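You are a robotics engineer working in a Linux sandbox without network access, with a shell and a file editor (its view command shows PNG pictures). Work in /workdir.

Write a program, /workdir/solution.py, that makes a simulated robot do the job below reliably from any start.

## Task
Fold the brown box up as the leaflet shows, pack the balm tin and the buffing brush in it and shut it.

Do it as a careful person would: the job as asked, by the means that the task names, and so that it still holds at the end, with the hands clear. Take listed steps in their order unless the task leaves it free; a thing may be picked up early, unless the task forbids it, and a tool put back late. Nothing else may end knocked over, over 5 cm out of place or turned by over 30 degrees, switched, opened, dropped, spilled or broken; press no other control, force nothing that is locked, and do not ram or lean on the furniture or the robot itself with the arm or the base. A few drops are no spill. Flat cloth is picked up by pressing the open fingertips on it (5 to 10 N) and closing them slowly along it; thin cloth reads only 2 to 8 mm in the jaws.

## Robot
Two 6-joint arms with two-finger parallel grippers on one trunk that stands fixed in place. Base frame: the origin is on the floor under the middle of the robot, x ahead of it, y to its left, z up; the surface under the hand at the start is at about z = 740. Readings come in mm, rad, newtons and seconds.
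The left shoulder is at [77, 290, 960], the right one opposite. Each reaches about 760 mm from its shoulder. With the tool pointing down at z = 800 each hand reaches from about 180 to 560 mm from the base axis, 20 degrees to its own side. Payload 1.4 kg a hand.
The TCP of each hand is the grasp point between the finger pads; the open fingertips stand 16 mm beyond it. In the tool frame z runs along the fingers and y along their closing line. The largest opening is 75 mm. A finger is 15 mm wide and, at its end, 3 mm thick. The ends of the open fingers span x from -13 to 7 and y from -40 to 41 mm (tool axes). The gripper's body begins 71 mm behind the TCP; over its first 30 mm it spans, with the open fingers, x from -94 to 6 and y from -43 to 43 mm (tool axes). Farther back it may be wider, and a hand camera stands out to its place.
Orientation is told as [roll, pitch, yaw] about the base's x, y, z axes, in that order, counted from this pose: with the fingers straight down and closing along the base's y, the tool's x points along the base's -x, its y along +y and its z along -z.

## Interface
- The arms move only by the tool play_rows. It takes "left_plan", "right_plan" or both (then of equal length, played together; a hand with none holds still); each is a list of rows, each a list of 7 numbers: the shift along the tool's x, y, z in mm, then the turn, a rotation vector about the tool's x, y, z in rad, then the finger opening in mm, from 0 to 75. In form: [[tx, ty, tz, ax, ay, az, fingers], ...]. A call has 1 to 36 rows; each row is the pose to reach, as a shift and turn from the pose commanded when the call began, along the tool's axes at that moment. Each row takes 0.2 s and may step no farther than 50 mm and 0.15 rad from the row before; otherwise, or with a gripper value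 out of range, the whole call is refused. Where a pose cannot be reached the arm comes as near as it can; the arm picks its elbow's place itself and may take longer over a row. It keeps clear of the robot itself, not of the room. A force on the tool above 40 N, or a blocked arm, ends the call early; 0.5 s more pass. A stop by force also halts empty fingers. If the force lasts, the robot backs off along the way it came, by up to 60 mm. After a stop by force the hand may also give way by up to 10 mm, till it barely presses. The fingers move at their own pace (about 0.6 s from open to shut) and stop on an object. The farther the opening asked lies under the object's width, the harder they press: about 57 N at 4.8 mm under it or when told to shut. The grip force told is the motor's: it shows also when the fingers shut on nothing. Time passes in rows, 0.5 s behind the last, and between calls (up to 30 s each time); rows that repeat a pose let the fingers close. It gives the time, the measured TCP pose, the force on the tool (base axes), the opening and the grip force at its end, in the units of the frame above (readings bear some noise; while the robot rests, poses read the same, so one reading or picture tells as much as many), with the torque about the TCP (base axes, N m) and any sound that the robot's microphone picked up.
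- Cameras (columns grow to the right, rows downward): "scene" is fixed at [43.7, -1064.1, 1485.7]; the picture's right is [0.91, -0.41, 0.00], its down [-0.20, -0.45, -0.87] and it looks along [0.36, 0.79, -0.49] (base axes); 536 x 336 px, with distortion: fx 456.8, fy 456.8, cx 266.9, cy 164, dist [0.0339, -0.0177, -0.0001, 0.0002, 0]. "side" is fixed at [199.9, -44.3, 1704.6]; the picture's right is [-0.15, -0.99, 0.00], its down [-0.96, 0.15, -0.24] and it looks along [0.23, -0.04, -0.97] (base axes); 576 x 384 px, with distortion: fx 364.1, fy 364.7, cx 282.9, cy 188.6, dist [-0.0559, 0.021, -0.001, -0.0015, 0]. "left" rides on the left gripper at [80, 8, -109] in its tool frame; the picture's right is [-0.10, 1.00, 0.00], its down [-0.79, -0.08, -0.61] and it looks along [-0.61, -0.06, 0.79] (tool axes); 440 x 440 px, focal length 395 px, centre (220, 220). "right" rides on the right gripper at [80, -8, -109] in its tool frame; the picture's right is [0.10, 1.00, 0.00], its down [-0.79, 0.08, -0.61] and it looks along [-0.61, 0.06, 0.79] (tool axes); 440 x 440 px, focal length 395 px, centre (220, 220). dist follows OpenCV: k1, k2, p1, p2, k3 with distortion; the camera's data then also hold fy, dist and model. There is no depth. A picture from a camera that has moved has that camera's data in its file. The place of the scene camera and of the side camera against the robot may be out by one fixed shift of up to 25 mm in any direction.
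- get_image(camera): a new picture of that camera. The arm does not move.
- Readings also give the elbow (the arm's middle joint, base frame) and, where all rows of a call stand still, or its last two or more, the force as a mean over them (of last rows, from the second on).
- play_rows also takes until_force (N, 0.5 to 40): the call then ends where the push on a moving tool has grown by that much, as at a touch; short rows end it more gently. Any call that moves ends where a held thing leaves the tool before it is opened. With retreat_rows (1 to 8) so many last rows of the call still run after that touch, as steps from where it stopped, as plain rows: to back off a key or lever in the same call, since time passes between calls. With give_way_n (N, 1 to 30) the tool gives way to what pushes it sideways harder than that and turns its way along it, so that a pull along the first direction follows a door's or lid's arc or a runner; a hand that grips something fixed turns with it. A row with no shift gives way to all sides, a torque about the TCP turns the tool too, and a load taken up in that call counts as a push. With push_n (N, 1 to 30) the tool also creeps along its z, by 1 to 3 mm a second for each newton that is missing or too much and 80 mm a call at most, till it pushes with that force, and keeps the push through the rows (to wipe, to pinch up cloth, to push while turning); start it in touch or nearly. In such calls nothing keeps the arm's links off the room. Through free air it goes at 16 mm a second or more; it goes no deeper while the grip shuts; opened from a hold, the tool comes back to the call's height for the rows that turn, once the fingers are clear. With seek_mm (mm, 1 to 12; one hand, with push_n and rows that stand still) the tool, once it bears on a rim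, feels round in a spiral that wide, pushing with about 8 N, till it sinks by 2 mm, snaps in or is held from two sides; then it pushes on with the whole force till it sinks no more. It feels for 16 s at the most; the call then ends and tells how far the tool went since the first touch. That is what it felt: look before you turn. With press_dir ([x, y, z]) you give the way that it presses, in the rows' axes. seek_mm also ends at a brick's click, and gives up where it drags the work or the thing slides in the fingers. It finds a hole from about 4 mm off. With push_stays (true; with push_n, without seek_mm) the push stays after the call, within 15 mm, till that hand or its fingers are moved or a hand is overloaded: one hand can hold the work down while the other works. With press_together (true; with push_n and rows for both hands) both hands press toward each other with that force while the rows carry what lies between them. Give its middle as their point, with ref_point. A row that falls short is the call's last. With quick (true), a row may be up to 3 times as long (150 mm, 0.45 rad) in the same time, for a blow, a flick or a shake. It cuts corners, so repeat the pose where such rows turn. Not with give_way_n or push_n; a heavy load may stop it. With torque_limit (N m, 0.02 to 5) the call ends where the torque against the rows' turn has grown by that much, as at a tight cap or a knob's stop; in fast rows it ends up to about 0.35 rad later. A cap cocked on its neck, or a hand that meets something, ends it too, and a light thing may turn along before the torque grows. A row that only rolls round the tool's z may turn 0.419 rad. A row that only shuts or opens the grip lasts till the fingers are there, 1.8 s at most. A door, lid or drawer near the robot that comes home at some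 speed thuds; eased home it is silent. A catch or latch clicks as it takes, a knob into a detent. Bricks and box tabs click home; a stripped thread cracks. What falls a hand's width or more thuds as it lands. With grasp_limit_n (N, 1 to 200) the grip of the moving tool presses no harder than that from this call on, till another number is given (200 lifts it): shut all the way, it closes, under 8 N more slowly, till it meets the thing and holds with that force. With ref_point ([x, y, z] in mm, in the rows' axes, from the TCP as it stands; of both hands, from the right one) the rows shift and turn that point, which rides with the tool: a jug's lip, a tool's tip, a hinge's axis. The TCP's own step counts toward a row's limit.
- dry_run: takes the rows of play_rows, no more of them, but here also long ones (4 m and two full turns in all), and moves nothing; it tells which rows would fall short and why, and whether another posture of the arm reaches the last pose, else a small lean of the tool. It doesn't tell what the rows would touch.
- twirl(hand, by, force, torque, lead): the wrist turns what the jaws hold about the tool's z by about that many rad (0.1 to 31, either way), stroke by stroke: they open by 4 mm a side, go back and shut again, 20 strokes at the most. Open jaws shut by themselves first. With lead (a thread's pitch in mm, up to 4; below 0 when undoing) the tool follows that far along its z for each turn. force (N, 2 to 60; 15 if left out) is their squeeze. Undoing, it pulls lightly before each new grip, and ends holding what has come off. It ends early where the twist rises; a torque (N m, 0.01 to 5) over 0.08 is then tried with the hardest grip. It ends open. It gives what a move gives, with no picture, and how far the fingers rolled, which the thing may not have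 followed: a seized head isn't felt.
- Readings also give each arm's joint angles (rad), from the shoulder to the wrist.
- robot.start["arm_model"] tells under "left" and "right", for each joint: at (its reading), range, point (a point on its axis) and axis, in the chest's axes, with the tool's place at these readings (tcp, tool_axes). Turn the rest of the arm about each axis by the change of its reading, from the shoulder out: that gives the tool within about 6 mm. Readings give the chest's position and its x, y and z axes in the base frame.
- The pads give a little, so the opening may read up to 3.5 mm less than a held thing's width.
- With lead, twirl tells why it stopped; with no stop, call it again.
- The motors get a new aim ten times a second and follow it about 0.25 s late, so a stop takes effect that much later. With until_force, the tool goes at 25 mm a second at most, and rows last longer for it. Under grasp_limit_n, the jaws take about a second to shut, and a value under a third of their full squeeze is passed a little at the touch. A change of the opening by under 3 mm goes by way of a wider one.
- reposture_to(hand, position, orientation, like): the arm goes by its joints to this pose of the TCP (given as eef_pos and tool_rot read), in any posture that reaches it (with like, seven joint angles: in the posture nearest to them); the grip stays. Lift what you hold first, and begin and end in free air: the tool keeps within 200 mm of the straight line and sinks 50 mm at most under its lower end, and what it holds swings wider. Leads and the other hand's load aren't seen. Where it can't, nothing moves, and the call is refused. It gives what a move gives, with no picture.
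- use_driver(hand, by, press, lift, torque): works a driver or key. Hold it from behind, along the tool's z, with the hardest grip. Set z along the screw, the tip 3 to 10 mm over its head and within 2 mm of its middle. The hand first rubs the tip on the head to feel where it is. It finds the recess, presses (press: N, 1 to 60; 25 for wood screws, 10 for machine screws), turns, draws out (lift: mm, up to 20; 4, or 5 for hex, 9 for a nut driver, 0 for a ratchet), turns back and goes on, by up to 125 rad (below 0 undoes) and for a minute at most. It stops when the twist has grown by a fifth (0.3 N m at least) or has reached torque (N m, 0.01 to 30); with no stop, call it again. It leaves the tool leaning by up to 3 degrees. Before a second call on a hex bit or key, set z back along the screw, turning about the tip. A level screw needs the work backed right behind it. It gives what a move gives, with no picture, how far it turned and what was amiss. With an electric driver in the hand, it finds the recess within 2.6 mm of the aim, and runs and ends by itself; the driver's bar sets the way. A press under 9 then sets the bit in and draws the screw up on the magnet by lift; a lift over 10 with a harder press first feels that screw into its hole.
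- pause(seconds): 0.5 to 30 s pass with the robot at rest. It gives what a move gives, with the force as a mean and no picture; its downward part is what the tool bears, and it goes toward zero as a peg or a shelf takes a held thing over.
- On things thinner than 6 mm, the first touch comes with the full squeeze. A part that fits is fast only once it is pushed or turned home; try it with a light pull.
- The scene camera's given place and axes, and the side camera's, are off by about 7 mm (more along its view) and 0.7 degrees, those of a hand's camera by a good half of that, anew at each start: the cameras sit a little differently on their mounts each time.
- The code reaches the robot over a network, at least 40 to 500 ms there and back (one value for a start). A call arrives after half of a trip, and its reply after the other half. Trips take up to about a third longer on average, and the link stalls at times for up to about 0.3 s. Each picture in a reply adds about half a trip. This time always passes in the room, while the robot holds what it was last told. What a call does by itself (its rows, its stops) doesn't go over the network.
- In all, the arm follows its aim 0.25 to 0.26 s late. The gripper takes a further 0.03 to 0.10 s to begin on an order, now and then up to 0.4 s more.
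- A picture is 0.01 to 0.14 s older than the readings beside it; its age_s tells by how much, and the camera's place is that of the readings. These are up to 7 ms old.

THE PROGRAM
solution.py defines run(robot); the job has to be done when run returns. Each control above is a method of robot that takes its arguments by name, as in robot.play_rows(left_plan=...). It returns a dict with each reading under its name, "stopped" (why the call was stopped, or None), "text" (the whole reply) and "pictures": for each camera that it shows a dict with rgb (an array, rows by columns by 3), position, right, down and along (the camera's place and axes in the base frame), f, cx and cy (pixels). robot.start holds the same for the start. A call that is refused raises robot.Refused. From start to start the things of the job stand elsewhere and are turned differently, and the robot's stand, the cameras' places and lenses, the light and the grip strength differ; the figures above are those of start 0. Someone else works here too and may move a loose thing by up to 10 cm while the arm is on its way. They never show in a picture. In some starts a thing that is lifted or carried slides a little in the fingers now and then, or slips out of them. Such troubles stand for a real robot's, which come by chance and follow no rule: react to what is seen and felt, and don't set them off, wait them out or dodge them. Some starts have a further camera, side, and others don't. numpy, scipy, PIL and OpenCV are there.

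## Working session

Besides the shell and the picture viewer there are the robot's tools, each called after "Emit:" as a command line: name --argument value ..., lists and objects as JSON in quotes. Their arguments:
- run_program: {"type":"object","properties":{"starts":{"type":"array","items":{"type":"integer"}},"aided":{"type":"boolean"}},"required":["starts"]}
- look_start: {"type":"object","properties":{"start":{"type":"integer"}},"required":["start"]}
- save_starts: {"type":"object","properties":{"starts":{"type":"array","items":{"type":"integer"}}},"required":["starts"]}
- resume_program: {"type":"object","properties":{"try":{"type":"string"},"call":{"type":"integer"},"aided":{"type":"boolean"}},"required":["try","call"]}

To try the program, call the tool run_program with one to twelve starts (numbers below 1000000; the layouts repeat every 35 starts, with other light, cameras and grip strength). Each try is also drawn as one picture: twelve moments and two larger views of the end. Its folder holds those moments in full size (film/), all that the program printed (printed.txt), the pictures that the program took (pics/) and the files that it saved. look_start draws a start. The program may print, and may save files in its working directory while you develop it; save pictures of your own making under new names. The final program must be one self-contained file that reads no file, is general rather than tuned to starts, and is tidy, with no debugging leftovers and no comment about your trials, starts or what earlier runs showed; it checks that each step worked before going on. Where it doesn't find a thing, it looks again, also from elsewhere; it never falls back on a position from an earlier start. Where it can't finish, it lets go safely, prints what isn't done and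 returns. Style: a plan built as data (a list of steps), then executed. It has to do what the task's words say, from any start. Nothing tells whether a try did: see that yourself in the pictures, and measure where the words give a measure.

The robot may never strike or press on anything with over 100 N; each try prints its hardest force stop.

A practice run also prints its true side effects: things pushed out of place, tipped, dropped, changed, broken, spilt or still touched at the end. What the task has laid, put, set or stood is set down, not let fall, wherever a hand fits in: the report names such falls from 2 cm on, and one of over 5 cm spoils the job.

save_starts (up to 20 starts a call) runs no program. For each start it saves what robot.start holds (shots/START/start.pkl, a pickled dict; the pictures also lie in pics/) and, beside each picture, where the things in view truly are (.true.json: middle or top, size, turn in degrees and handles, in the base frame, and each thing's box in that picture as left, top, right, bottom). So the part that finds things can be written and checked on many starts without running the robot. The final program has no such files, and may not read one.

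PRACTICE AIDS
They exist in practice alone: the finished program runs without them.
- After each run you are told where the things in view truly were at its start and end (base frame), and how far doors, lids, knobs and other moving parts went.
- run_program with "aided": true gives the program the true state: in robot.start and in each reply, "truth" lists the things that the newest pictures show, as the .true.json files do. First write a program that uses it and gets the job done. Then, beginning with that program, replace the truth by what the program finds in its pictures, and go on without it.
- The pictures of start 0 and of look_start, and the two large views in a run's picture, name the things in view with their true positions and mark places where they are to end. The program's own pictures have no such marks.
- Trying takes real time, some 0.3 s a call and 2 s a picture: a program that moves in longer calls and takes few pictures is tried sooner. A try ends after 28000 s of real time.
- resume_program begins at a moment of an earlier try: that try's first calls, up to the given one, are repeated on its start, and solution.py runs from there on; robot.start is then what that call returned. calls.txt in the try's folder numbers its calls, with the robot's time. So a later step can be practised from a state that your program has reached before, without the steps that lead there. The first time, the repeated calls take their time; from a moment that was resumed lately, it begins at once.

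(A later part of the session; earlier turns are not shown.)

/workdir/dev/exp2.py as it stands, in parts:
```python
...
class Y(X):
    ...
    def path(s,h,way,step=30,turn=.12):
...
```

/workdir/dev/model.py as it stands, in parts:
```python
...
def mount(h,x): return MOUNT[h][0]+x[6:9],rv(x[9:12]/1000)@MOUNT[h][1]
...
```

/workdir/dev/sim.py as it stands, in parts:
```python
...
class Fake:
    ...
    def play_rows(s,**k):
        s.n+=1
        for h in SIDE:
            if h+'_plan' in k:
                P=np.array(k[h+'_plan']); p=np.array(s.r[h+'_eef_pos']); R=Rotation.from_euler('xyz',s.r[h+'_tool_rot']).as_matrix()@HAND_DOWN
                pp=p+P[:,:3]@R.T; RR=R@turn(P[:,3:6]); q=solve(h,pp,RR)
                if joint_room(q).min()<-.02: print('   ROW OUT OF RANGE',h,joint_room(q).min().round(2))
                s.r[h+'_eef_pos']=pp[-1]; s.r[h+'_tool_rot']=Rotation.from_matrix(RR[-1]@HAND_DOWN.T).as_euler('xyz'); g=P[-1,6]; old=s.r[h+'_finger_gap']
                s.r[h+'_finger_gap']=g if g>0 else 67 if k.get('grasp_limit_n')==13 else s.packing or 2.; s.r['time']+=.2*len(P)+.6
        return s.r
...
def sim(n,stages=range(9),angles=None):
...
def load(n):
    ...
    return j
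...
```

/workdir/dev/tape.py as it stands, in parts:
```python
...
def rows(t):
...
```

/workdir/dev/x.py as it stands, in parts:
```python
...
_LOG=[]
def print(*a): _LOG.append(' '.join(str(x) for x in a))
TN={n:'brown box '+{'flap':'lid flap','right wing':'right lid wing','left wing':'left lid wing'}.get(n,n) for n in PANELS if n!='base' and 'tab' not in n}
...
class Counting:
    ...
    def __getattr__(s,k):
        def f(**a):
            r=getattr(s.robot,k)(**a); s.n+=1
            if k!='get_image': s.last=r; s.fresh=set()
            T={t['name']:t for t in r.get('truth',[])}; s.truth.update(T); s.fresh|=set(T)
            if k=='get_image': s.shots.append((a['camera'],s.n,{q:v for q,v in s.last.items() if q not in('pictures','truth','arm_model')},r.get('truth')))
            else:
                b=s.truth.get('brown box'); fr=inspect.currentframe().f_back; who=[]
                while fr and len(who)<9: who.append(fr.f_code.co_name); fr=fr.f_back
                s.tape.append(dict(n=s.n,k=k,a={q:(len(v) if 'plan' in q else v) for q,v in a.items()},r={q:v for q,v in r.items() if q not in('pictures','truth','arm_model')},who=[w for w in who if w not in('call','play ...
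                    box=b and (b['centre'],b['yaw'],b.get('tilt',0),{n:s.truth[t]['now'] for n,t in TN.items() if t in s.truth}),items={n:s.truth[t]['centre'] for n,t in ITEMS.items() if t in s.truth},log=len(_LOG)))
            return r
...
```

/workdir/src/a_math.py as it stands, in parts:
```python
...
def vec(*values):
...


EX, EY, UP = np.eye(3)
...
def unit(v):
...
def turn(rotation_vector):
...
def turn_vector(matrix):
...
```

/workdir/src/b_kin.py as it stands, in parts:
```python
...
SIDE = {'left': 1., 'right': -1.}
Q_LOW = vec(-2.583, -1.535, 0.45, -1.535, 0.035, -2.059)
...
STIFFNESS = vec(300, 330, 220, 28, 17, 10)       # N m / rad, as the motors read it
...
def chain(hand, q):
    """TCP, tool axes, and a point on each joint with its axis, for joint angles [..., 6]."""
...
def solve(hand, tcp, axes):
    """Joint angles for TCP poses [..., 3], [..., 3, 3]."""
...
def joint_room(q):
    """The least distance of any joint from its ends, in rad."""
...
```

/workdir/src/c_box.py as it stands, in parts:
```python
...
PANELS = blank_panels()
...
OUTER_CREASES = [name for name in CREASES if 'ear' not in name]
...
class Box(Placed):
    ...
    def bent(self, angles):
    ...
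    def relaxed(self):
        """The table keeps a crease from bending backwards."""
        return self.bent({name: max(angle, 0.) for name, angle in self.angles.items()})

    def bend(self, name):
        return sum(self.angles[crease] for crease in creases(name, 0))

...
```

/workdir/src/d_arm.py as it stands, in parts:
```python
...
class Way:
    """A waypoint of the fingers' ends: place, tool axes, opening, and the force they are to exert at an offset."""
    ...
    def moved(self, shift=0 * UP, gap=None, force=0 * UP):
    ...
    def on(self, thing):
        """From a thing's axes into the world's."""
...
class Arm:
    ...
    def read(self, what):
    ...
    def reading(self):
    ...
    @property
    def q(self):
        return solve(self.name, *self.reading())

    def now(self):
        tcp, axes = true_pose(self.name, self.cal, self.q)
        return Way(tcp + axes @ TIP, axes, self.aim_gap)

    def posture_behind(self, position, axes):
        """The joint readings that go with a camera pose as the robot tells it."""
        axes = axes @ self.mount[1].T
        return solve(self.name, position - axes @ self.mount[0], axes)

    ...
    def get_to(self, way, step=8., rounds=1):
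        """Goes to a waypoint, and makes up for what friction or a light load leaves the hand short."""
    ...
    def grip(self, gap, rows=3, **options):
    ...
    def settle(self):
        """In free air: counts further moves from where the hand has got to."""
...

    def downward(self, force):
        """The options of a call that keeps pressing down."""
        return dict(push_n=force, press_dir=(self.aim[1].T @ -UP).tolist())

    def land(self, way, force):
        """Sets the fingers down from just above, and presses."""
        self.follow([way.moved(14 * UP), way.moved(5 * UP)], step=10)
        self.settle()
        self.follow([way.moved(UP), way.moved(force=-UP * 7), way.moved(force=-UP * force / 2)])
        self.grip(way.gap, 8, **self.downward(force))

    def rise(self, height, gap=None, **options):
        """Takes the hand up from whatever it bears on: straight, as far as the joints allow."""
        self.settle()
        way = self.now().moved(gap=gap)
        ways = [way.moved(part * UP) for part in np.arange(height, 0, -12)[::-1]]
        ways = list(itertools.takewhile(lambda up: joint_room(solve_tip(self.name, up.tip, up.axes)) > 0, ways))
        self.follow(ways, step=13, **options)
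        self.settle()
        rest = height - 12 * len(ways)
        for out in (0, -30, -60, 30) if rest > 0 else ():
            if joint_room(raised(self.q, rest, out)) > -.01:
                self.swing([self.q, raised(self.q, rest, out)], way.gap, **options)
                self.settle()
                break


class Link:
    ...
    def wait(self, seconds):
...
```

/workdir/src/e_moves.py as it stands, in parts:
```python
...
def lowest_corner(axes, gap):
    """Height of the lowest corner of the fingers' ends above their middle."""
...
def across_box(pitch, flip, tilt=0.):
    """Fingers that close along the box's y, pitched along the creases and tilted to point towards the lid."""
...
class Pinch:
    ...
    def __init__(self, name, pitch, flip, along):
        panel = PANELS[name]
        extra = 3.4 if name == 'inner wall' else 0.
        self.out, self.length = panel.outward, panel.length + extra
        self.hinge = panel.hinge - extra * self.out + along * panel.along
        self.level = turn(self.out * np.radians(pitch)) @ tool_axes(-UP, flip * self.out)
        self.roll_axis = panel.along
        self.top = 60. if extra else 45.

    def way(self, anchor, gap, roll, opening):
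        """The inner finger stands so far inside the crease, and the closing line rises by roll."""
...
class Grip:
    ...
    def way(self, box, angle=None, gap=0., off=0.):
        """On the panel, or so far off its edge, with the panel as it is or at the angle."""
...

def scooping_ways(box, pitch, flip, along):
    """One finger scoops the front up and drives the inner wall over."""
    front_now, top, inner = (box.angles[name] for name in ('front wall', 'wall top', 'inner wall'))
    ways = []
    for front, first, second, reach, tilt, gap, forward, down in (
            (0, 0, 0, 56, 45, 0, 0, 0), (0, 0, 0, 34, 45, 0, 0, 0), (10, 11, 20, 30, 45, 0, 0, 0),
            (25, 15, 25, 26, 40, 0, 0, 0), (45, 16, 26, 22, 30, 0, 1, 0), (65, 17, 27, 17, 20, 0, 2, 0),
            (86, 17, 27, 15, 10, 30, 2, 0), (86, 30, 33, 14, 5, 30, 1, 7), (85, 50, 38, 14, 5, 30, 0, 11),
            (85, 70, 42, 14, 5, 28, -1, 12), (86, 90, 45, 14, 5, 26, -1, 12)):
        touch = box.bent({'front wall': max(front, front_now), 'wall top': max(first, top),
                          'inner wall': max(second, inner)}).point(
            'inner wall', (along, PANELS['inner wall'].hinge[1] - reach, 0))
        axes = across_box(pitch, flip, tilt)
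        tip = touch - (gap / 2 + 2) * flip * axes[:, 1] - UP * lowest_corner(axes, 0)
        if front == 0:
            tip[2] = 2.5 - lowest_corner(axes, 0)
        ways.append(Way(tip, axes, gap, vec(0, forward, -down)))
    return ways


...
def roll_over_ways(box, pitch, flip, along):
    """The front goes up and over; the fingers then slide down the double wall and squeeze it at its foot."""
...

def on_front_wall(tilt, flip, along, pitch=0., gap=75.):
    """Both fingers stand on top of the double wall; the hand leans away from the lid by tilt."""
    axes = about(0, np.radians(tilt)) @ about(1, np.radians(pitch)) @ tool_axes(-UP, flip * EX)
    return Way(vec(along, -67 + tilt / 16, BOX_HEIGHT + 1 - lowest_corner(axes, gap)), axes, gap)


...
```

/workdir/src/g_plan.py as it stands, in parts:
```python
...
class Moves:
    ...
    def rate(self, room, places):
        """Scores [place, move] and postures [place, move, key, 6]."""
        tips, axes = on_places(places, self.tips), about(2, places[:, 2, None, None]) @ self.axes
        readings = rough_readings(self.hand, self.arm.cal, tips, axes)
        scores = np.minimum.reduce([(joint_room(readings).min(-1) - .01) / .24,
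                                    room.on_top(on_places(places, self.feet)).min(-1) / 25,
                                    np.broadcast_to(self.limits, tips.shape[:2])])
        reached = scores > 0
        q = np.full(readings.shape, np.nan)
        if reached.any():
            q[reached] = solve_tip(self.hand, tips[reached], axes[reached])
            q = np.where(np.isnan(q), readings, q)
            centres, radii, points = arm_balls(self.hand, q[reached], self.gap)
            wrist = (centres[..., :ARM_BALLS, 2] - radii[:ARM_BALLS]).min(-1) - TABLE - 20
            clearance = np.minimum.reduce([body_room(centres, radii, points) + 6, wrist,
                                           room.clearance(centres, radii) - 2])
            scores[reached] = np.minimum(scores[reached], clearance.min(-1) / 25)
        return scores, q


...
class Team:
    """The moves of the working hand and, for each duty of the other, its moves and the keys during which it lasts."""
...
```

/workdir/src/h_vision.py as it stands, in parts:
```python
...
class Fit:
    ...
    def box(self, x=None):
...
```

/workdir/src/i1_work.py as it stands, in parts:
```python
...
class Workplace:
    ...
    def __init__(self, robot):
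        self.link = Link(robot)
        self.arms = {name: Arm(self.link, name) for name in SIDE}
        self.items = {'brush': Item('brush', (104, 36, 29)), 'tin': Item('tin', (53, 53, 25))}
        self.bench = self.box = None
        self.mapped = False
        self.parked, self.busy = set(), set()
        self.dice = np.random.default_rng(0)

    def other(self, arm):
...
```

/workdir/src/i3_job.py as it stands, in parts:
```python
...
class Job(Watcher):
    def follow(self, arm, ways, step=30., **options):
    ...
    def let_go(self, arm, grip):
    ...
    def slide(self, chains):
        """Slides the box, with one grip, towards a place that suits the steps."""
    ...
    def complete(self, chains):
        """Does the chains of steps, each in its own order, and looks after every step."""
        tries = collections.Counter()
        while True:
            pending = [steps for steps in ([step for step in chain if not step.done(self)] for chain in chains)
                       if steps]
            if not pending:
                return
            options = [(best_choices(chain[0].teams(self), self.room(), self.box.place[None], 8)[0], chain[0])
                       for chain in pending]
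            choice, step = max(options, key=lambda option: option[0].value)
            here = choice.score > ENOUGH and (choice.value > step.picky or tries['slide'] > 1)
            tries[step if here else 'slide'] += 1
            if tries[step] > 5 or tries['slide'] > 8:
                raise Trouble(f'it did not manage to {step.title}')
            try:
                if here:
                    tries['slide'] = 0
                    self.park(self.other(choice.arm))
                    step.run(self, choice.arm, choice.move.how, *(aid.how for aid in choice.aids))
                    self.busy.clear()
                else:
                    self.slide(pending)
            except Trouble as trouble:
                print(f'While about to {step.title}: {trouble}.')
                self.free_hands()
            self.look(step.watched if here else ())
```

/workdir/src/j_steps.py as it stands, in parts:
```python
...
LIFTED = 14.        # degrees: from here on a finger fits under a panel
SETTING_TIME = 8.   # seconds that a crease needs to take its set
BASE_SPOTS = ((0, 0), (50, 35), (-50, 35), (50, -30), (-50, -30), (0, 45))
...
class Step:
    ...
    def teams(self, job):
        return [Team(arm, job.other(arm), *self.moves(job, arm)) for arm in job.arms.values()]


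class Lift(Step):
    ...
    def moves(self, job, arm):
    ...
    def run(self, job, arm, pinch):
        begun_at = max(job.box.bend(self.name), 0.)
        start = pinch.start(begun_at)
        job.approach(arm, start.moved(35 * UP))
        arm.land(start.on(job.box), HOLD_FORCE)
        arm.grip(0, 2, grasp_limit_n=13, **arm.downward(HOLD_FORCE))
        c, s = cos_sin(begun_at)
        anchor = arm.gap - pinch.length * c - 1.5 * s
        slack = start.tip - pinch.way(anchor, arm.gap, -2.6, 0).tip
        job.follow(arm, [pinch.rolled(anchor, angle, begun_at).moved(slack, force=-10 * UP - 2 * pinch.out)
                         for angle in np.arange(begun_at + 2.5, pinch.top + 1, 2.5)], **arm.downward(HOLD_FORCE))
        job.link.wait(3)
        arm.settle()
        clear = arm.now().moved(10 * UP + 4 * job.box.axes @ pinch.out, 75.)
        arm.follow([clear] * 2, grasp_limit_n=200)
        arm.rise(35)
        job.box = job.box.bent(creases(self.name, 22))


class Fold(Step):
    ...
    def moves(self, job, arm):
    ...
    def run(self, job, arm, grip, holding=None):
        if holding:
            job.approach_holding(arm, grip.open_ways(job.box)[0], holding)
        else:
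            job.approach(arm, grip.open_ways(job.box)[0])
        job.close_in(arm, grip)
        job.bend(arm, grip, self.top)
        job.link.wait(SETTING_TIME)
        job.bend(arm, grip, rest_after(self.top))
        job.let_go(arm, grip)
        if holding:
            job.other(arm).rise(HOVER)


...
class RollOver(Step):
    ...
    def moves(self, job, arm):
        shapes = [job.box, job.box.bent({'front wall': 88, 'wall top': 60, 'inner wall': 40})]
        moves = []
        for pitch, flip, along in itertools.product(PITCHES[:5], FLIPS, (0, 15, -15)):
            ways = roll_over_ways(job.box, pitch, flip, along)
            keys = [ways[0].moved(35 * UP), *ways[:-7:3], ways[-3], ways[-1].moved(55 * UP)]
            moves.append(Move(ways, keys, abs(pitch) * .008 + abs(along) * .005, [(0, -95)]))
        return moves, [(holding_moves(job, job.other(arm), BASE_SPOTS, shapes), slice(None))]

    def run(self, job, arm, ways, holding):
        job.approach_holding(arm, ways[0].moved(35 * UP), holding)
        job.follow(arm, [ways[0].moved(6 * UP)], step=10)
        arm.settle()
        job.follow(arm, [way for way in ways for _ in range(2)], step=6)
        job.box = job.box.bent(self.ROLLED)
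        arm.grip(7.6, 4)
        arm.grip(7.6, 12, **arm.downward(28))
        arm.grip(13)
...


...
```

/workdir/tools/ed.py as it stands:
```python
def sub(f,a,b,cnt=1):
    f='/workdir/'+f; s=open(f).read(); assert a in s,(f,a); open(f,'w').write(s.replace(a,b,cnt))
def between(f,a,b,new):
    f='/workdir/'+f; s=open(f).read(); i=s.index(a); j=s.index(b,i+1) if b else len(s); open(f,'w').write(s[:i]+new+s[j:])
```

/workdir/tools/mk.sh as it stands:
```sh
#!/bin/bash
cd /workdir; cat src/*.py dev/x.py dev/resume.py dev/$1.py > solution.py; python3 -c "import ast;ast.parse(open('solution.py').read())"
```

Emit:
resume_program --try "074_start5" --call 268 --aided true

```text
start 5: the program ran to its end; ended at 627 s after 26 calls; force stops 3, the hardest at 54 N; side effects: kit box is still touched; kit box inner is still touched; picture: runs/075_start5/film.png
truly, at the start (base frame, mm): brown box middle [420.0, -127.0, 741.0], turned -150.0 degrees; balm tin middle [437.0, 128.0, 752.0], turned 175.0 degrees; brown box inside top [421.0, -129.0, 743.0], turned -150.0 degrees; buffing brush middle [557.0, 97.0, 754.0], turned -133.0 degrees; brown box right front ear middle [275.0, -102.0, 741.0], turned to -0.0 degrees (shut 90.0, open 0.0); brown box right side middle [323.0, -185.0, 741.0], turned to 0.0 degrees (shut 90.0, open 0.0); brown box front wall middle [373.0, -47.0, 741.0], turned to -0.0 degrees (shut 90.0, open 0.0); brown box wall top middle [360.0, -25.0, 741.0], turned to -0.0 degrees (shut 90.0, open 0.0); brown box inner wall middle [348.0, -4.0, 741.0], turned to 0.0 degrees (shut 90.0, open 0.0); brown box right back ear middle [370.0, -264.0, 741.0], turned to 0.0 degrees (shut 90.0, open 0.0); brown box back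 wall middle [468.0, -208.0, 741.0], turned to -0.0 degrees (shut 90.0, open 0.0); brown box left front ear middle [469.0, 12.0, 741.0], turned to -0.0 degrees (shut 90.0, open 0.0); brown box left side middle [518.0, -70.0, 741.0], turned to 0.0 degrees (shut 90.0, open 0.0); brown box right lid wing middle [425.0, -338.0, 741.0], turned to 0.0 degrees (shut 90.0, open 0.0); brown box left back ear middle [565.0, -150.0, 741.0], turned to 0.0 degrees (shut 90.0, open 0.0); brown box lid middle [512.0, -283.0, 741.0], turned to 0.0 degrees (shut 90.0, open 0.0)
truly, at the end (base frame, mm): brown box middle [395.0, -232.0, 741.0], turned 1.0 degrees; balm tin middle [437.0, 128.0, 752.0], turned 175.0 degrees; brown box inside top [395.0, -230.0, 743.0], turned 1.0 degrees; buffing brush middle [557.0, 97.0, 754.0], turned -133.0 degrees; brown box inner wall middle [396.0, -296.0, 784.0], turned to 32.2 degrees (shut 90.0, open 0.0); brown box wall top middle [396.0, -320.0, 782.0], turned to 83.5 degrees (shut 90.0, open 0.0); brown box front wall middle [396.0, -313.0, 761.0], turned to 63.7 degrees (shut 90.0, open 0.0); brown box back wall middle [393.0, -139.0, 742.0], turned to 0.2 degrees (shut 90.0, open 0.0); brown box left back ear middle [327.0, -166.0, 763.0], turned to 93.9 degrees (shut 90.0, open 0.0); brown box right back ear middle [461.0, -162.0, 763.0], turned to 89.0 degrees (shut 90.0, open 0.0); brown box left front ear middle [331.0, -297.0, 763.0], turned to 99.3 degrees (shut 90.0, open 0.0); brown box left side middle [303.0, -233.0, 763.0], turned to 90.4 degrees (shut 90.0, open 0.0); brown box right side middle [486.0, -231.0, 763.0], turned to 90.4 degrees (shut 90.0, open 0.0); brown box lid middle [392.0, -51.0, 742.0], turned to -0.1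 degrees (shut 90.0, open 0.0); brown box left lid wing middle [289.0, -50.0, 742.0], turned to 0.4 degrees (shut 90.0, open 0.0); brown box right lid wing middle [495.0, -47.0, 742.0], turned to 0.2 degrees (shut 90.0, open 0.0)
truly, parts that move: brown box right front ear turns from 90 (shut) to 0 (open) degrees: -0 at the start, -25.5 to 146.7 on the way, 99.3 at the end; brown box right side turns from 90 (shut) to 0 (open) degrees: 0 at the start, 0 to 147 on the way, 90.4 at the end; brown box front wall turns from 90 (shut) to 0 (open) degrees: -0 at the start, -0.2 to 71.6 on the way, 63.7 at the end; brown box wall top turns from 90 (shut) to 0 (open) degrees: -0 at the start, -0 to 98.8 on the way, 83.5 at the end; brown box inner wall turns from 90 (shut) to 0 (open) degrees: 0 at the start, -0.7 to 32.2 on the way, 32.2 at the end; brown box right back ear turns from 90 (shut) to 0 (open) degrees: 0 at the start, -26 to 151.3 on the way, 89 at the end; brown box back wall turns from 90 (shut) to 0 (open) degrees: -0 at the start, -2 to 0.6 on the way, 0.2 at the end; brown box left front ear turns from 90 (shut) to 0 (open) degrees: -0 at the start, -26.1 to 146.8 on the way, 99.3 at the end
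ERR
```

Emit:
resume_program --try "074_start3" --call 288 --aided true

```text
start 3: the program ran to its end; ended at 877 s after 39 calls; force stops 0; side effects: none; picture: runs/076_start3/film.png
truly, at the start (base frame, mm): brown box middle [431.0, -93.0, 741.0], turned 144.0 degrees; balm tin middle [441.0, 124.0, 752.0], turned -102.0 degrees; brown box inside top [430.0, -94.0, 743.0], turned 144.0 degrees; buffing brush middle [564.0, 168.0, 754.0], turned -71.0 degrees; brown box right back ear middle [285.0, -100.0, 741.0], turned to 0.0 degrees (shut 90.0, open 0.0); brown box back wall middle [375.0, -168.0, 741.0], turned to -0.0 degrees (shut 90.0, open 0.0); brown box right side middle [339.0, -26.0, 741.0], turned to 0.0 degrees (shut 90.0, open 0.0); brown box right lid wing middle [238.0, -180.0, 741.0], turned to 0.0 degrees (shut 90.0, open 0.0); brown box lid middle [323.0, -239.0, 741.0], turned to -0.0 degrees (shut 90.0, open 0.0); brown box left back ear middle [467.0, -234.0, 741.0], turned to 0.0 degrees (shut 90.0, open 0.0); brown box right front ear middle [396.0, 51.0, 741.0], turned to -0.0 degrees (shut 90.0, open 0.0); brown box lid flap middle [274.0, -306.0, 741.0], turned to 0.0 degrees (shut 90.0, open 0.0); brown box front wall middle [486.0, -18.0, 741.0], turned to -0.0 degrees (shut 90.0, open 0.0); brown box left lid wing middle [405.0, -302.0, 741.0], turned to 0.0 degrees (shut 90.0, open 0.0); brown box left side middle [522.0, -160.0, 741.0], turned to 0.0 degrees (shut 90.0, open 0.0); brown box wall top middle [501.0, 3.0, 741.0], turned to -0.0 degrees (shut 90.0, open 0.0)
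truly, at the end (base frame, mm): brown box middle [355.0, -100.0, 741.0], turned -174.0 degrees; balm tin middle [443.0, 147.0, 752.0], turned -105.0 degrees; brown box inside top [355.0, -102.0, 743.0], turned -174.0 degrees; buffing brush middle [564.0, 168.0, 754.0], turned -71.0 degrees; brown box wall top middle [348.0, -32.0, 785.0], turned to 81.7 degrees (shut 90.0, open 0.0); brown box inner wall middle [348.0, -36.0, 764.0], turned to 97.2 degrees (shut 90.0, open 0.0); brown box front wall middle [347.0, -28.0, 763.0], turned to 89.4 degrees (shut 90.0, open 0.0); brown box left back ear middle [429.0, -160.0, 763.0], turned to 90.1 degrees (shut 90.0, open 0.0); brown box back wall middle [365.0, -193.0, 742.0], turned to 0.0 degrees (shut 90.0, open 0.0); brown box left front ear middle [412.0, -25.0, 763.0], turned to 89.5 degrees (shut 90.0, open 0.0); brown box right back ear middle [295.0, -173.0, 763.0], turned to 93.5 degrees (shut 90.0, open 0.0); brown box right front ear middle [283.0, -39.0, 763.0], turned to 89.5 degrees (shut 90.0, open 0.0); brown box left side middle [446.0, -90.0, 763.0], turned to 89.4 degrees (shut 90.0, open 0.0); brown box right side middle [264.0, -110.0, 763.0], turned to 89.4 degrees (shut 90.0, open 0.0); brown box lid middle [374.0, -280.0, 742.0], turned to -0.0 degrees (shut 90.0, open 0.0); brown box left lid wing middle [477.0, -272.0, 742.0], turned to 0.2 degrees (shut 90.0, open 0.0)
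truly, parts that move: brown box right back ear turns from 90 (shut) to 0 (open) degrees: 0 at the start, -31.3 to 158.8 on the way, 93.5 at the end; brown box back wall turns from 90 (shut) to 0 (open) degrees: -0 at the start, -1.2 to 0.9 on the way, 0 at the end; brown box right side turns from 90 (shut) to 0 (open) degrees: 0 at the start, 0 to 149 on the way, 89.4 at the end; brown box right lid wing turns from 90 (shut) to 0 (open) degrees: 0 at the start, 0 to 0.2 on the way, 0.2 at the end; brown box lid turns from 90 (shut) to 0 (open) degrees: -0 at the start, -0.4 to 0.8 on the way, -0 at the end; brown box left back ear turns from 90 (shut) to 0 (open) degrees: 0 at the start, -30.7 to 153.1 on the way, 90.1 at the end; brown box right front ear turns from 90 (shut) to 0 (open) degrees: -0 at the start, -30.7 to 146.3 on the way, 89.5 at the end; brown box lid flap turns from 90 (shut) to 0 (open) degrees: 0 at the start, 0 to 0.3 on the way, 0.2 at the end
```

```bash
cd /workdir; ls runs | tail -2; for r in 075 076; do cat runs/$r*/log.txt | cut -c1-200; echo; python3 dev/tape.py $r 0 99 fw wt iw; done
```

```text
075_start5
076_start3
resumed 074_start5:268 [ 392. -233.] 1 87 87 | 87 86 89 94 | 0 20 0 | 0 0 | 0 0 1
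roll front wall over R 1.0/0.8
Trouble('the right arm stopped (stopped in row 4 (right hand): the force on the tool passed its limit at 42 N (the readings are from after the stop); the commanded pose is now the measured one)') [('r
end t 627.3 cpu 2

5 L _split -295,790,264 F0,3,2 g75 lag-1,-5,0 a0,20,0   
roll front wall over R 1.0/0.8
6 R _split -2,-175,41 F-3,3,0 g0 lag-2,0,1 a0,20,0   
7 L _split -6,54,50 F-4,6,1 g0 lag-6,9,-6 a0,20,0   
8 L _split 2,42,11 F-2,3,2 g0 lag1,-3,1 a0,20,0   
9 L _split -2,45,0 F-5,6,20 g0 lag9,-21,19 a0,20,0   
10 L _split -3,45,-1 F-3,6,25 g0 lag8,-21,18 a0,20,0   
13 R _split -6,-171,16 F-3,3,2 g0 lag-2,4,4 a0,20,0   
14 R _split -3,-170,3 F2,-3,-1 g0 lag1,-1,-3 a0,20,0   
15 R _split -4,-154,2 F3,-4,-3 g0 lag0,0,-4 a0,20,0   
16 R _split -2,-149,20 F2,-5,-4 g0 lag2,-4,-6 a6,26,3   
17 R _split -3,-140,34 F2,-6,-2 g0 lag2,-3,-5 a12,34,6   
18 R _split -3,-132,43 F1,-7,-2 g0 lag2,-5,-7 a16,40,7   
19 R _split -2,-117,54 F2,-7,-1 g0 lag3,-8,-6 a25,49,10   
20 R _split -2,-102,60 F3,-6,1 g0 lag3,-7,-4 a34,58,10   
21 R _split -2,-86,62 F3,-5,2 g0 lag3,-5,-4 a44,67,10   
22 R _split -2,-73,58 F3,-1,3 g30 lag5,1,0 a72,70,9   
23 R _split -2,-75,47 F0,0,9 g30 lag9,-1,2 a62,94,9   
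24 R _split -3,-74,43 F0,-3,21 g27 lag10,1,6 a61,99,12   
25 R _split -7,-73,38 F-2,-6,30 g30 lag4,-1,9 a62,94,18   
26 R _split -2,-73,44 F-1,-1,18 g30 lag4,-9,19 a64,84,32  STOP 
resumed 074_start3:288 [ 350. -105.] -174 86 88 | 86 85 94 90 | 0 16 0 | 0 0 | 0 0 1
roll front wall over L 0.8/0.4
end t 876.5 cpu 2

5 R _split 314,414,260 F1,0,-3 g75 lag8,2,-5 a0,16,0   
roll front wall over L 0.8/0.4
6 L _split -17,-176,42 F2,0,2 g0 lag-2,0,1 a0,16,0   
7 R _split 8,40,58 F0,0,3 g0 lag8,-5,1 a0,16,0   
8 R _split -3,44,14 F0,-1,2 g0 lag-2,-1,2 a0,16,0   
9 R _split 2,45,4 F-2,0,5 g0 lag-15,-11,14 a0,16,0   
10 R _split -11,39,1 F2,1,22 g0 lag-32,-24,12 a0,16,0 box-6,-7,0   
13 L _split -13,-174,13 F2,0,3 g0 lag0,1,1 a0,16,0   
14 L _split -11,-168,8 F0,0,2 g0 lag3,2,2 a0,16,0   
15 L _split -12,-154,7 F2,-5,3 g0 lag1,0,1 a0,20,2   
16 L _split -13,-147,25 F1,-2,-4 g0 lag1,-1,-1 a7,28,5   
17 L _split -12,-139,40 F-1,0,-5 g0 lag1,-1,1 a16,30,6   
18 L _split -13,-131,47 F-1,-4,-3 g0 lag1,-4,-3 a19,36,8   
19 L _split -13,-111,60 F0,-2,-2 g0 lag1,-1,-1 a40,36,8   
20 L _split -12,-98,67 F3,-7,2 g0 lag2,-3,1 a56,30,6   
21 L _split -12,-81,73 F3,-5,2 g0 lag2,0,3 a70,30,6   
22 L _split -14,-66,69 F2,-4,3 g30 lag-2,9,8 a90,36,8   
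23 L _split -13,-70,59 F3,-4,8 g30 lag-7,11,11 a91,45,10   
24 L _split -12,-68,48 F-2,0,8 g28 lag-10,18,12 a89,76,10   
25 L _split -13,-67,37 F1,-1,14 g26 lag-11,19,14 a89,98,19   
26 L _split -14,-58,35 F1,-2,7 g30 lag-6,14,9 a90,98,18   
27 L _split -15,-58,28 F0,0,8 g28 lag-3,5,8 a90,98,35   
28 L _split -16,-57,28 F0,1,0 g31  a90,97,34  STOP 
29 L _split -16,-60,17 F0,1,3 g29 lag-5,4,6 a90,97,48   
30 L _split -15,-62,14 F-2,1,6 g23 lag-1,3,4 a90,95,62 box0,3,0   
31 L _split -16,-70,13 F-2,5,6 g9 lag-2,3,2 a90,71,109 box0,3,0   
32 L _split -15,-69,19 F-1,1,-3 g12 lag-1,1,-3 a90,70,108 box0,-2,0   
33 L _split -15,-69,19 F-1,2,-2 g12 lag-1,1,-3 a90,70,108   
34 L _split -16,-69,19 F-3,5,0 g9 lag-1,0,-3 a90,71,109 box1,-2,0   
35 L _split -15,-72,6 F8,-5,29 g9 lag-1,-2,-16 a90,82,98   click
36 L _split -15,-71,3 F3,-4,19 g13 lag-1,-1,-19 a89,82,97   
37 L _split -15,-78,3 F3,-2,22 g29 lag-1,-8,-20 a89,82,97   
38 L _split -16,-71,71 F-1,2,-2 g30 lag-1,7,-11 a89,82,97   
39 R _split -16,33,53 F0,0,-3 g0 lag0,0,-3 a89,82,97   
```

```bash
cd /workdir && export OMP_NUM_THREADS=1 OPENBLAS_NUM_THREADS=1 && sed -i "s/'<module>')\]/'<module>','_split_play')]/" dev/x.py && python3 - <<'E'
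import sys; sys.argv=['x']; exec(open('dev/tape.py').read().split("if __name__")[0])
S=rows('076'); d=[]
for e in S['tape']:
    for h in SIDE: d.append(np.array(e['r'][h+'_joint angles'])[[0,1,3,4,5,6]]-e[h][4])
d=np.array(d)*1000; print(d.mean(0),d.std(0),abs(d).max(0)); print(S['tape'][5]['r'])
S=pickle.load(open('runs/074_start0/store.pkl','rb')); print([(s[1],s[2]['left_joint angles'],s[2]['right_joint angles'],s[2]['text'][:300]) for s in S['shots'][-1:]])
E
tail -12 runs/074_start0/calls.txt
```

```text
[-0.1   0.2   0.15 -0.1   0.06  0.2 ] [0.67 0.72 1.08 1.37 1.18 0.82] [1.77 2.11 3.42 3.66 3.23 2.03]
{'stopped': None, 'text': "time: 822.6\nleft_eef_pos: [343.1, 79.9, 794.0]\nleft_tool_rot: [-0.848, -0.279, 0.421]\nleft_contact_force: [-1.1, -0.2, 1.1]\nleft_mean force: [-0.71, 0.25, 1.35]\nleft_torque: [0.06, 0.03, 0.01]\nleft_finger_gap: 0.0\nleft_grip_force: 41.8\nleft_joint angles: [0.394, 0.419, 0.0, 2.63, -0.721, 1.178, 0.859]\nleft_elbow: [180.3, 249.6, 1202.3]\nright_eef_pos: [360.4, -140.1, 765.5]\nright_tool_rot: [0.733, -0.601, -0.125]\nright_contact_force: [-1.6, -1.1, 22.4]\nright_mean force: [-2.11, -2.82, 19.06]\nright_torque: [0.03, 0.04, 0.0]\nright_finger_gap: 0.0\nright_grip_force: 42.8\nright_joint angles: [0.209, 0.511, 0.0, 2.642, -0.799, 1.054, 0.318]\nright_elbow: [207.0, -269.5, 1188.8]\nright joints allow a turn about the tool's z of: [1.745, -2.443]\nchest position: [-0.3, -0.0, 960.2]\nchest axes: [[1.0, 0.0, 0.0003], [0.0, 1.0, -0.0001], [-0.0003, 0.0001, 1.0]]", 'time': 822.6, 'left_eef_pos': [343.1, 79.9, 794.0], 'left_tool_rot': [-0.848, -0.279, 0.421], 'left_contact_force': [-1.1, -0.2, 1.1], 'left_mean force': [-0.71, 0.25, 1.35], 'left_torque': [0.06, 0.03, 0.01], 'left_finger_gap': 0.0, 'left_grip_force': 41.8, 'left_joint angles':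 [0.394, 0.419, 0.0, 2.63, -0.721, 1.178, 0.859], 'left_elbow': [180.3, 249.6, 1202.3], 'right_eef_pos': [360.4, -140.1, 765.5], 'right_tool_rot': [0.733, -0.601, -0.125], 'right_contact_force': [-1.6, -1.1, 22.4], 'right_mean force': [-2.11, -2.82, 19.06], 'right_torque': [0.03, 0.04, 0.0], 'right_finger_gap': 0.0, 'right_grip_force': 42.8, 'right_joint angles': [0.209, 0.511, 0.0, 2.642, -0.799, 1.054, 0.318], 'right_elbow': [207.0, -269.5, 1188.8], "right joints allow a turn about the tool's z of": [1.745, -2.443], 'chest position': [-0.3, -0.0, 960.2], 'chest axes': [[1.0, 0.0, 0.0003], [0.0, 1.0, -0.0001], [-0.0003, 0.0001, 1.0]]}
[(168, [0.949, 1.571, 0.0, 0.478, 0.047, 1.518, 0.798], [-0.178, 0.012, 0.0, 2.428, 0.698, 1.41, -1.937], 'time: 386.1\nleft_eef_pos: [446.6, -308.4, 753.8]\nleft_tool_rot: [-0.904, -0.625, 0.129]\nleft_contact_force: [-2.2, 4.8, 19.5]\nleft_mean force: [-2.88, 4.63, 17.67]\nleft_torque: [-0.08, -0.06, 0.01]\nleft_finger_gap: 0.0\nleft_grip_force: 43.5\nleft_joint angles: [0.949, 1.571, 0.0, 0.478, 0.047, 1.518,')]
166 386.1 s play_rows
167 386.3 s get_image
168 386.6 s get_image
169 388.6 s play_rows
170 390.2 s play_rows
171 392.1 s play_rows
172 395.8 s play_rows
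173 404.5 s pause
174 407.4 s play_rows
175 408.9 s play_rows
176 410.4 s play_rows
177 412.1 s play_rows
```

View /workdir/runs/074_start0/film/11_414s.png

```text
The path /workdir/runs/074_start0/film/11_414s.png does not exist. Please provide a valid path.
```

```bash
cd /workdir && export OMP_NUM_THREADS=1 OPENBLAS_NUM_THREADS=1 && python3 - <<'E'
import sys; sys.path.insert(0,'tools')
from ed import *
# robust q
sub('src/d_arm.py','''    def q(self):
        return solve(self.name, *self.reading())
''','''    def q(self):
        return self.nearest_posture(*self.reading())

    def nearest_posture(self, tcp, axes):
        """A pose is told more finely than the joints' angles, but only these tell the posture for sure."""
        q, told = solve(self.name, tcp, axes), self.read('joint angles')[[0, 1, 3, 4, 5, 6]]
        return q if abs(q - told).max() < .1 else told
''')
sub('src/d_arm.py','return solve(self.name, position - axes @ self.mount[0], axes)','return self.nearest_posture(position - axes @ self.mount[0], axes)')
between('src/d_arm.py','    def downward(self, force):','    def rise(','''    def downward(self, force):
        """The options of a call that keeps pressing straight down. The arm's give makes it aim a little askew."""
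        _, _, points, joint_axes = chain(self.name, self.q)
        levers = np.cross(joint_axes, self.now().tip - points)
        give = unit(-(levers[:, 2] / STIFFNESS) @ levers)
        return dict(push_n=-force * give[2], press_dir=(self.aim[1].T @ give).tolist())

    def land(self, way, force):
        """Sets the fingers down from just above, and presses."""
        self.follow([way.moved(14 * UP), way.moved(5 * UP)], step=10)
        self.settle()
        self.follow([way.moved(UP), way.moved(force=-UP * 7), way.moved(force=-UP * force / 2)])
        self.grip(way.gap, 8, **self.downward(force))

''')
sub('src/g_plan.py','''(joint_room(readings).min(-1) - .01) / .24,
''','''(joint_room(readings).min(-1) - .01) / .24,
                                    np.nan_to_num(readings[..., 2].min(-1) - Q_LOW[2] - .1) / .55,
''')
between('src/c_box.py','        """The table keeps a crease','    def bend(','''        """The table keeps all but the ears from bending backwards."""
        return self.bent({name: max(self.angles[name], 0.) for name in OUTER_CREASES})

''')
between('src/e_moves.py','def scooping_ways','def on_front_wall','''def roll_over_ways(pitch, flip, along):
    """The leading finger scoops the inner wall up. The other then stands the front wall up from outside, and stays
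    against it while the leading one carries the inner wall over and down."""
    ways = []
    for y, z, gap, tilt, down in (
            (-174, 0, 0, 45, 0), (-153, 0, 0, 45, 0), (-148, 26, 0, 45, 0), (-133, 50, 0, 45, 0),
            (-110, 68, 40, 45, 0), (-85, 75, 64, 45, 0), (-60, 71, 64, 45, 0), (-41, 62, 54, 45, 0),
            (-37, 52, 46, 35, 2), (-36, 42, 42, 24, 3), (-40, 29, 35, 15, 4), (-48, 20, 26, 8, 4),
            (-56, 14, 18, 0, 3), (-62, 12, 12, 0, 0), (-65, 12, 6, 0, 0), (-62, 14, 12, 0, 0), (-62, 22, 12, 0, 0)):
        axes = across_box(pitch, flip, tilt)
        tip = vec(along, y, z - lowest_corner(axes, 0)) - gap / 2 * flip * axes[:, 1]
        ways.append(Way(tip, axes, gap, -down * UP))
    return ways


def blended(ways):
    """More waypoints between these, so that the opening changes in step with the rest; by 3 mm at the least."""
    fine = ways[:1]
    for a, b in zip(ways, ways[1:]):
        count, spin = max(int(abs(b.gap - a.gap) / 3.2), 1), turn_vector(b.axes @ a.axes.T)
        fine += [Way(a.tip + (b.tip - a.tip) * t, turn(spin * t) @ a.axes, a.gap + (b.gap - a.gap) * t,
                     a.force + (b.force - a.force) * t) for t in np.arange(1, count + 1) / count]
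    return fine


''')
sub('src/j_steps.py','''            ways = roll_over_ways(job.box, pitch, flip, along)
            keys = [ways[0].moved(35 * UP), *ways[:-7:3], ways[-3], ways[-1].moved(55 * UP)]
''','''            ways = roll_over_ways(pitch, flip, along)
            keys = [ways[0].moved(35 * UP), *ways[0:13:3], ways[7], ways[-1].moved(55 * UP)]
''')
sub('src/j_steps.py','''        job.follow(arm, [ways[0].moved(6 * UP)], step=10)
        arm.settle()
        job.follow(arm, [way for way in ways for _ in range(2)], step=6)
''','''        job.follow(arm, [ways[0].moved(10 * UP)], step=10)
        arm.settle()
        arm.get_to(ways[0].moved(1.5 * UP).on(job.box), 5)
        job.follow(arm, blended(ways), step=6)
''')
sub('src/j_steps.py','''        job.let_go(arm, grip)
        if holding:''','''        job.let_go(arm, grip)
        job.box = job.box.bent({name: EARS_SPLAY for name, panel in PANELS.items() if panel.parent == self.name
                                and 'ear' in name and job.box.angles[name] < 20})
        if holding:''')
sub('src/j_steps.py','''SETTING_TIME = 8.''','''EARS_SPLAY = -13.   # degrees: the blank bends the ears outwards when their side is folded far over
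SETTING_TIME = 8.''')
sub('src/j_steps.py','job.link.wait(3)','job.link.wait(SETTING_TIME)')
sub('src/e_moves.py','self.top = 60. if extra else 45.','self.top = 60. if extra else 52.')
sub('src/j_steps.py','''        return [Team(arm, job.other(arm), *self.moves(job, arm)) for arm in job.arms.values()]
''','''        """After a failure, chance gets a say in which way is tried next."""
        teams = []
        for arm in job.arms.values():
            moves, *duties = self.moves(job, arm)
            for move in moves + [aid for aids, _ in sum(duties, []) for aid in aids]:
                move.cost += job.dice.uniform(0, .3 * job.failures)
            teams.append(Team(arm, job.other(arm), moves, *duties))
        return teams
''')
sub('src/i1_work.py','''        self.mapped = False
''','''        self.mapped, self.failures = False, 0
''')
sub('src/i3_job.py','''                    self.slide(pending)
            except Trouble as trouble:
''','''                    self.slide(pending)
                self.failures = 0
            except Trouble as trouble:
                self.failures += 1
''')
sub('dev/x.py',"def print(*a): _LOG.append(' '.join(str(x) for x in a))","def print(*a): _LOG.append(re.sub(r' \\(the readings.*|: the force on the tool passed its limit|stopped in |\\(\\w+ hand\\)','',' '.join(str(x) for x in a)))")
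E
: > dev/resume.py; tools/mk.sh f1; python3 dev/sim.py 0 3
```

```text
0 While about to lift the right side off the table: there is no free way for the left hand. slides 0 asides 0 [ 440. -101.] -148 calls 2 cpu 0
3 While about to fold the right back ear: there is no free way for the left hand. slides 0 asides 0 [431. -93.] 144 90 calls 57 cpu 9
```

```bash
cd /workdir && export OMP_NUM_THREADS=1 OPENBLAS_NUM_THREADS=1 && python3 - <<'E'
import sys; sys.path.insert(0,'tools')
from ed import *
sub('dev/sim.py',"s.r[h+'_eef_pos']=pp[-1];","s.r[h+'_joint angles']=np.insert(q[-1],2,0); s.r[h+'_eef_pos']=pp[-1];")
E
(python3 dev/sim.py 0 &  python3 dev/sim.py 3; wait)
```

```text
3 ok slides 6 asides 0 [486.  56.] 174 90 calls 299 cpu 50
0 ok slides 8 asides 0 [ 381. -181.] -8 9 calls 317 cpu 56
```

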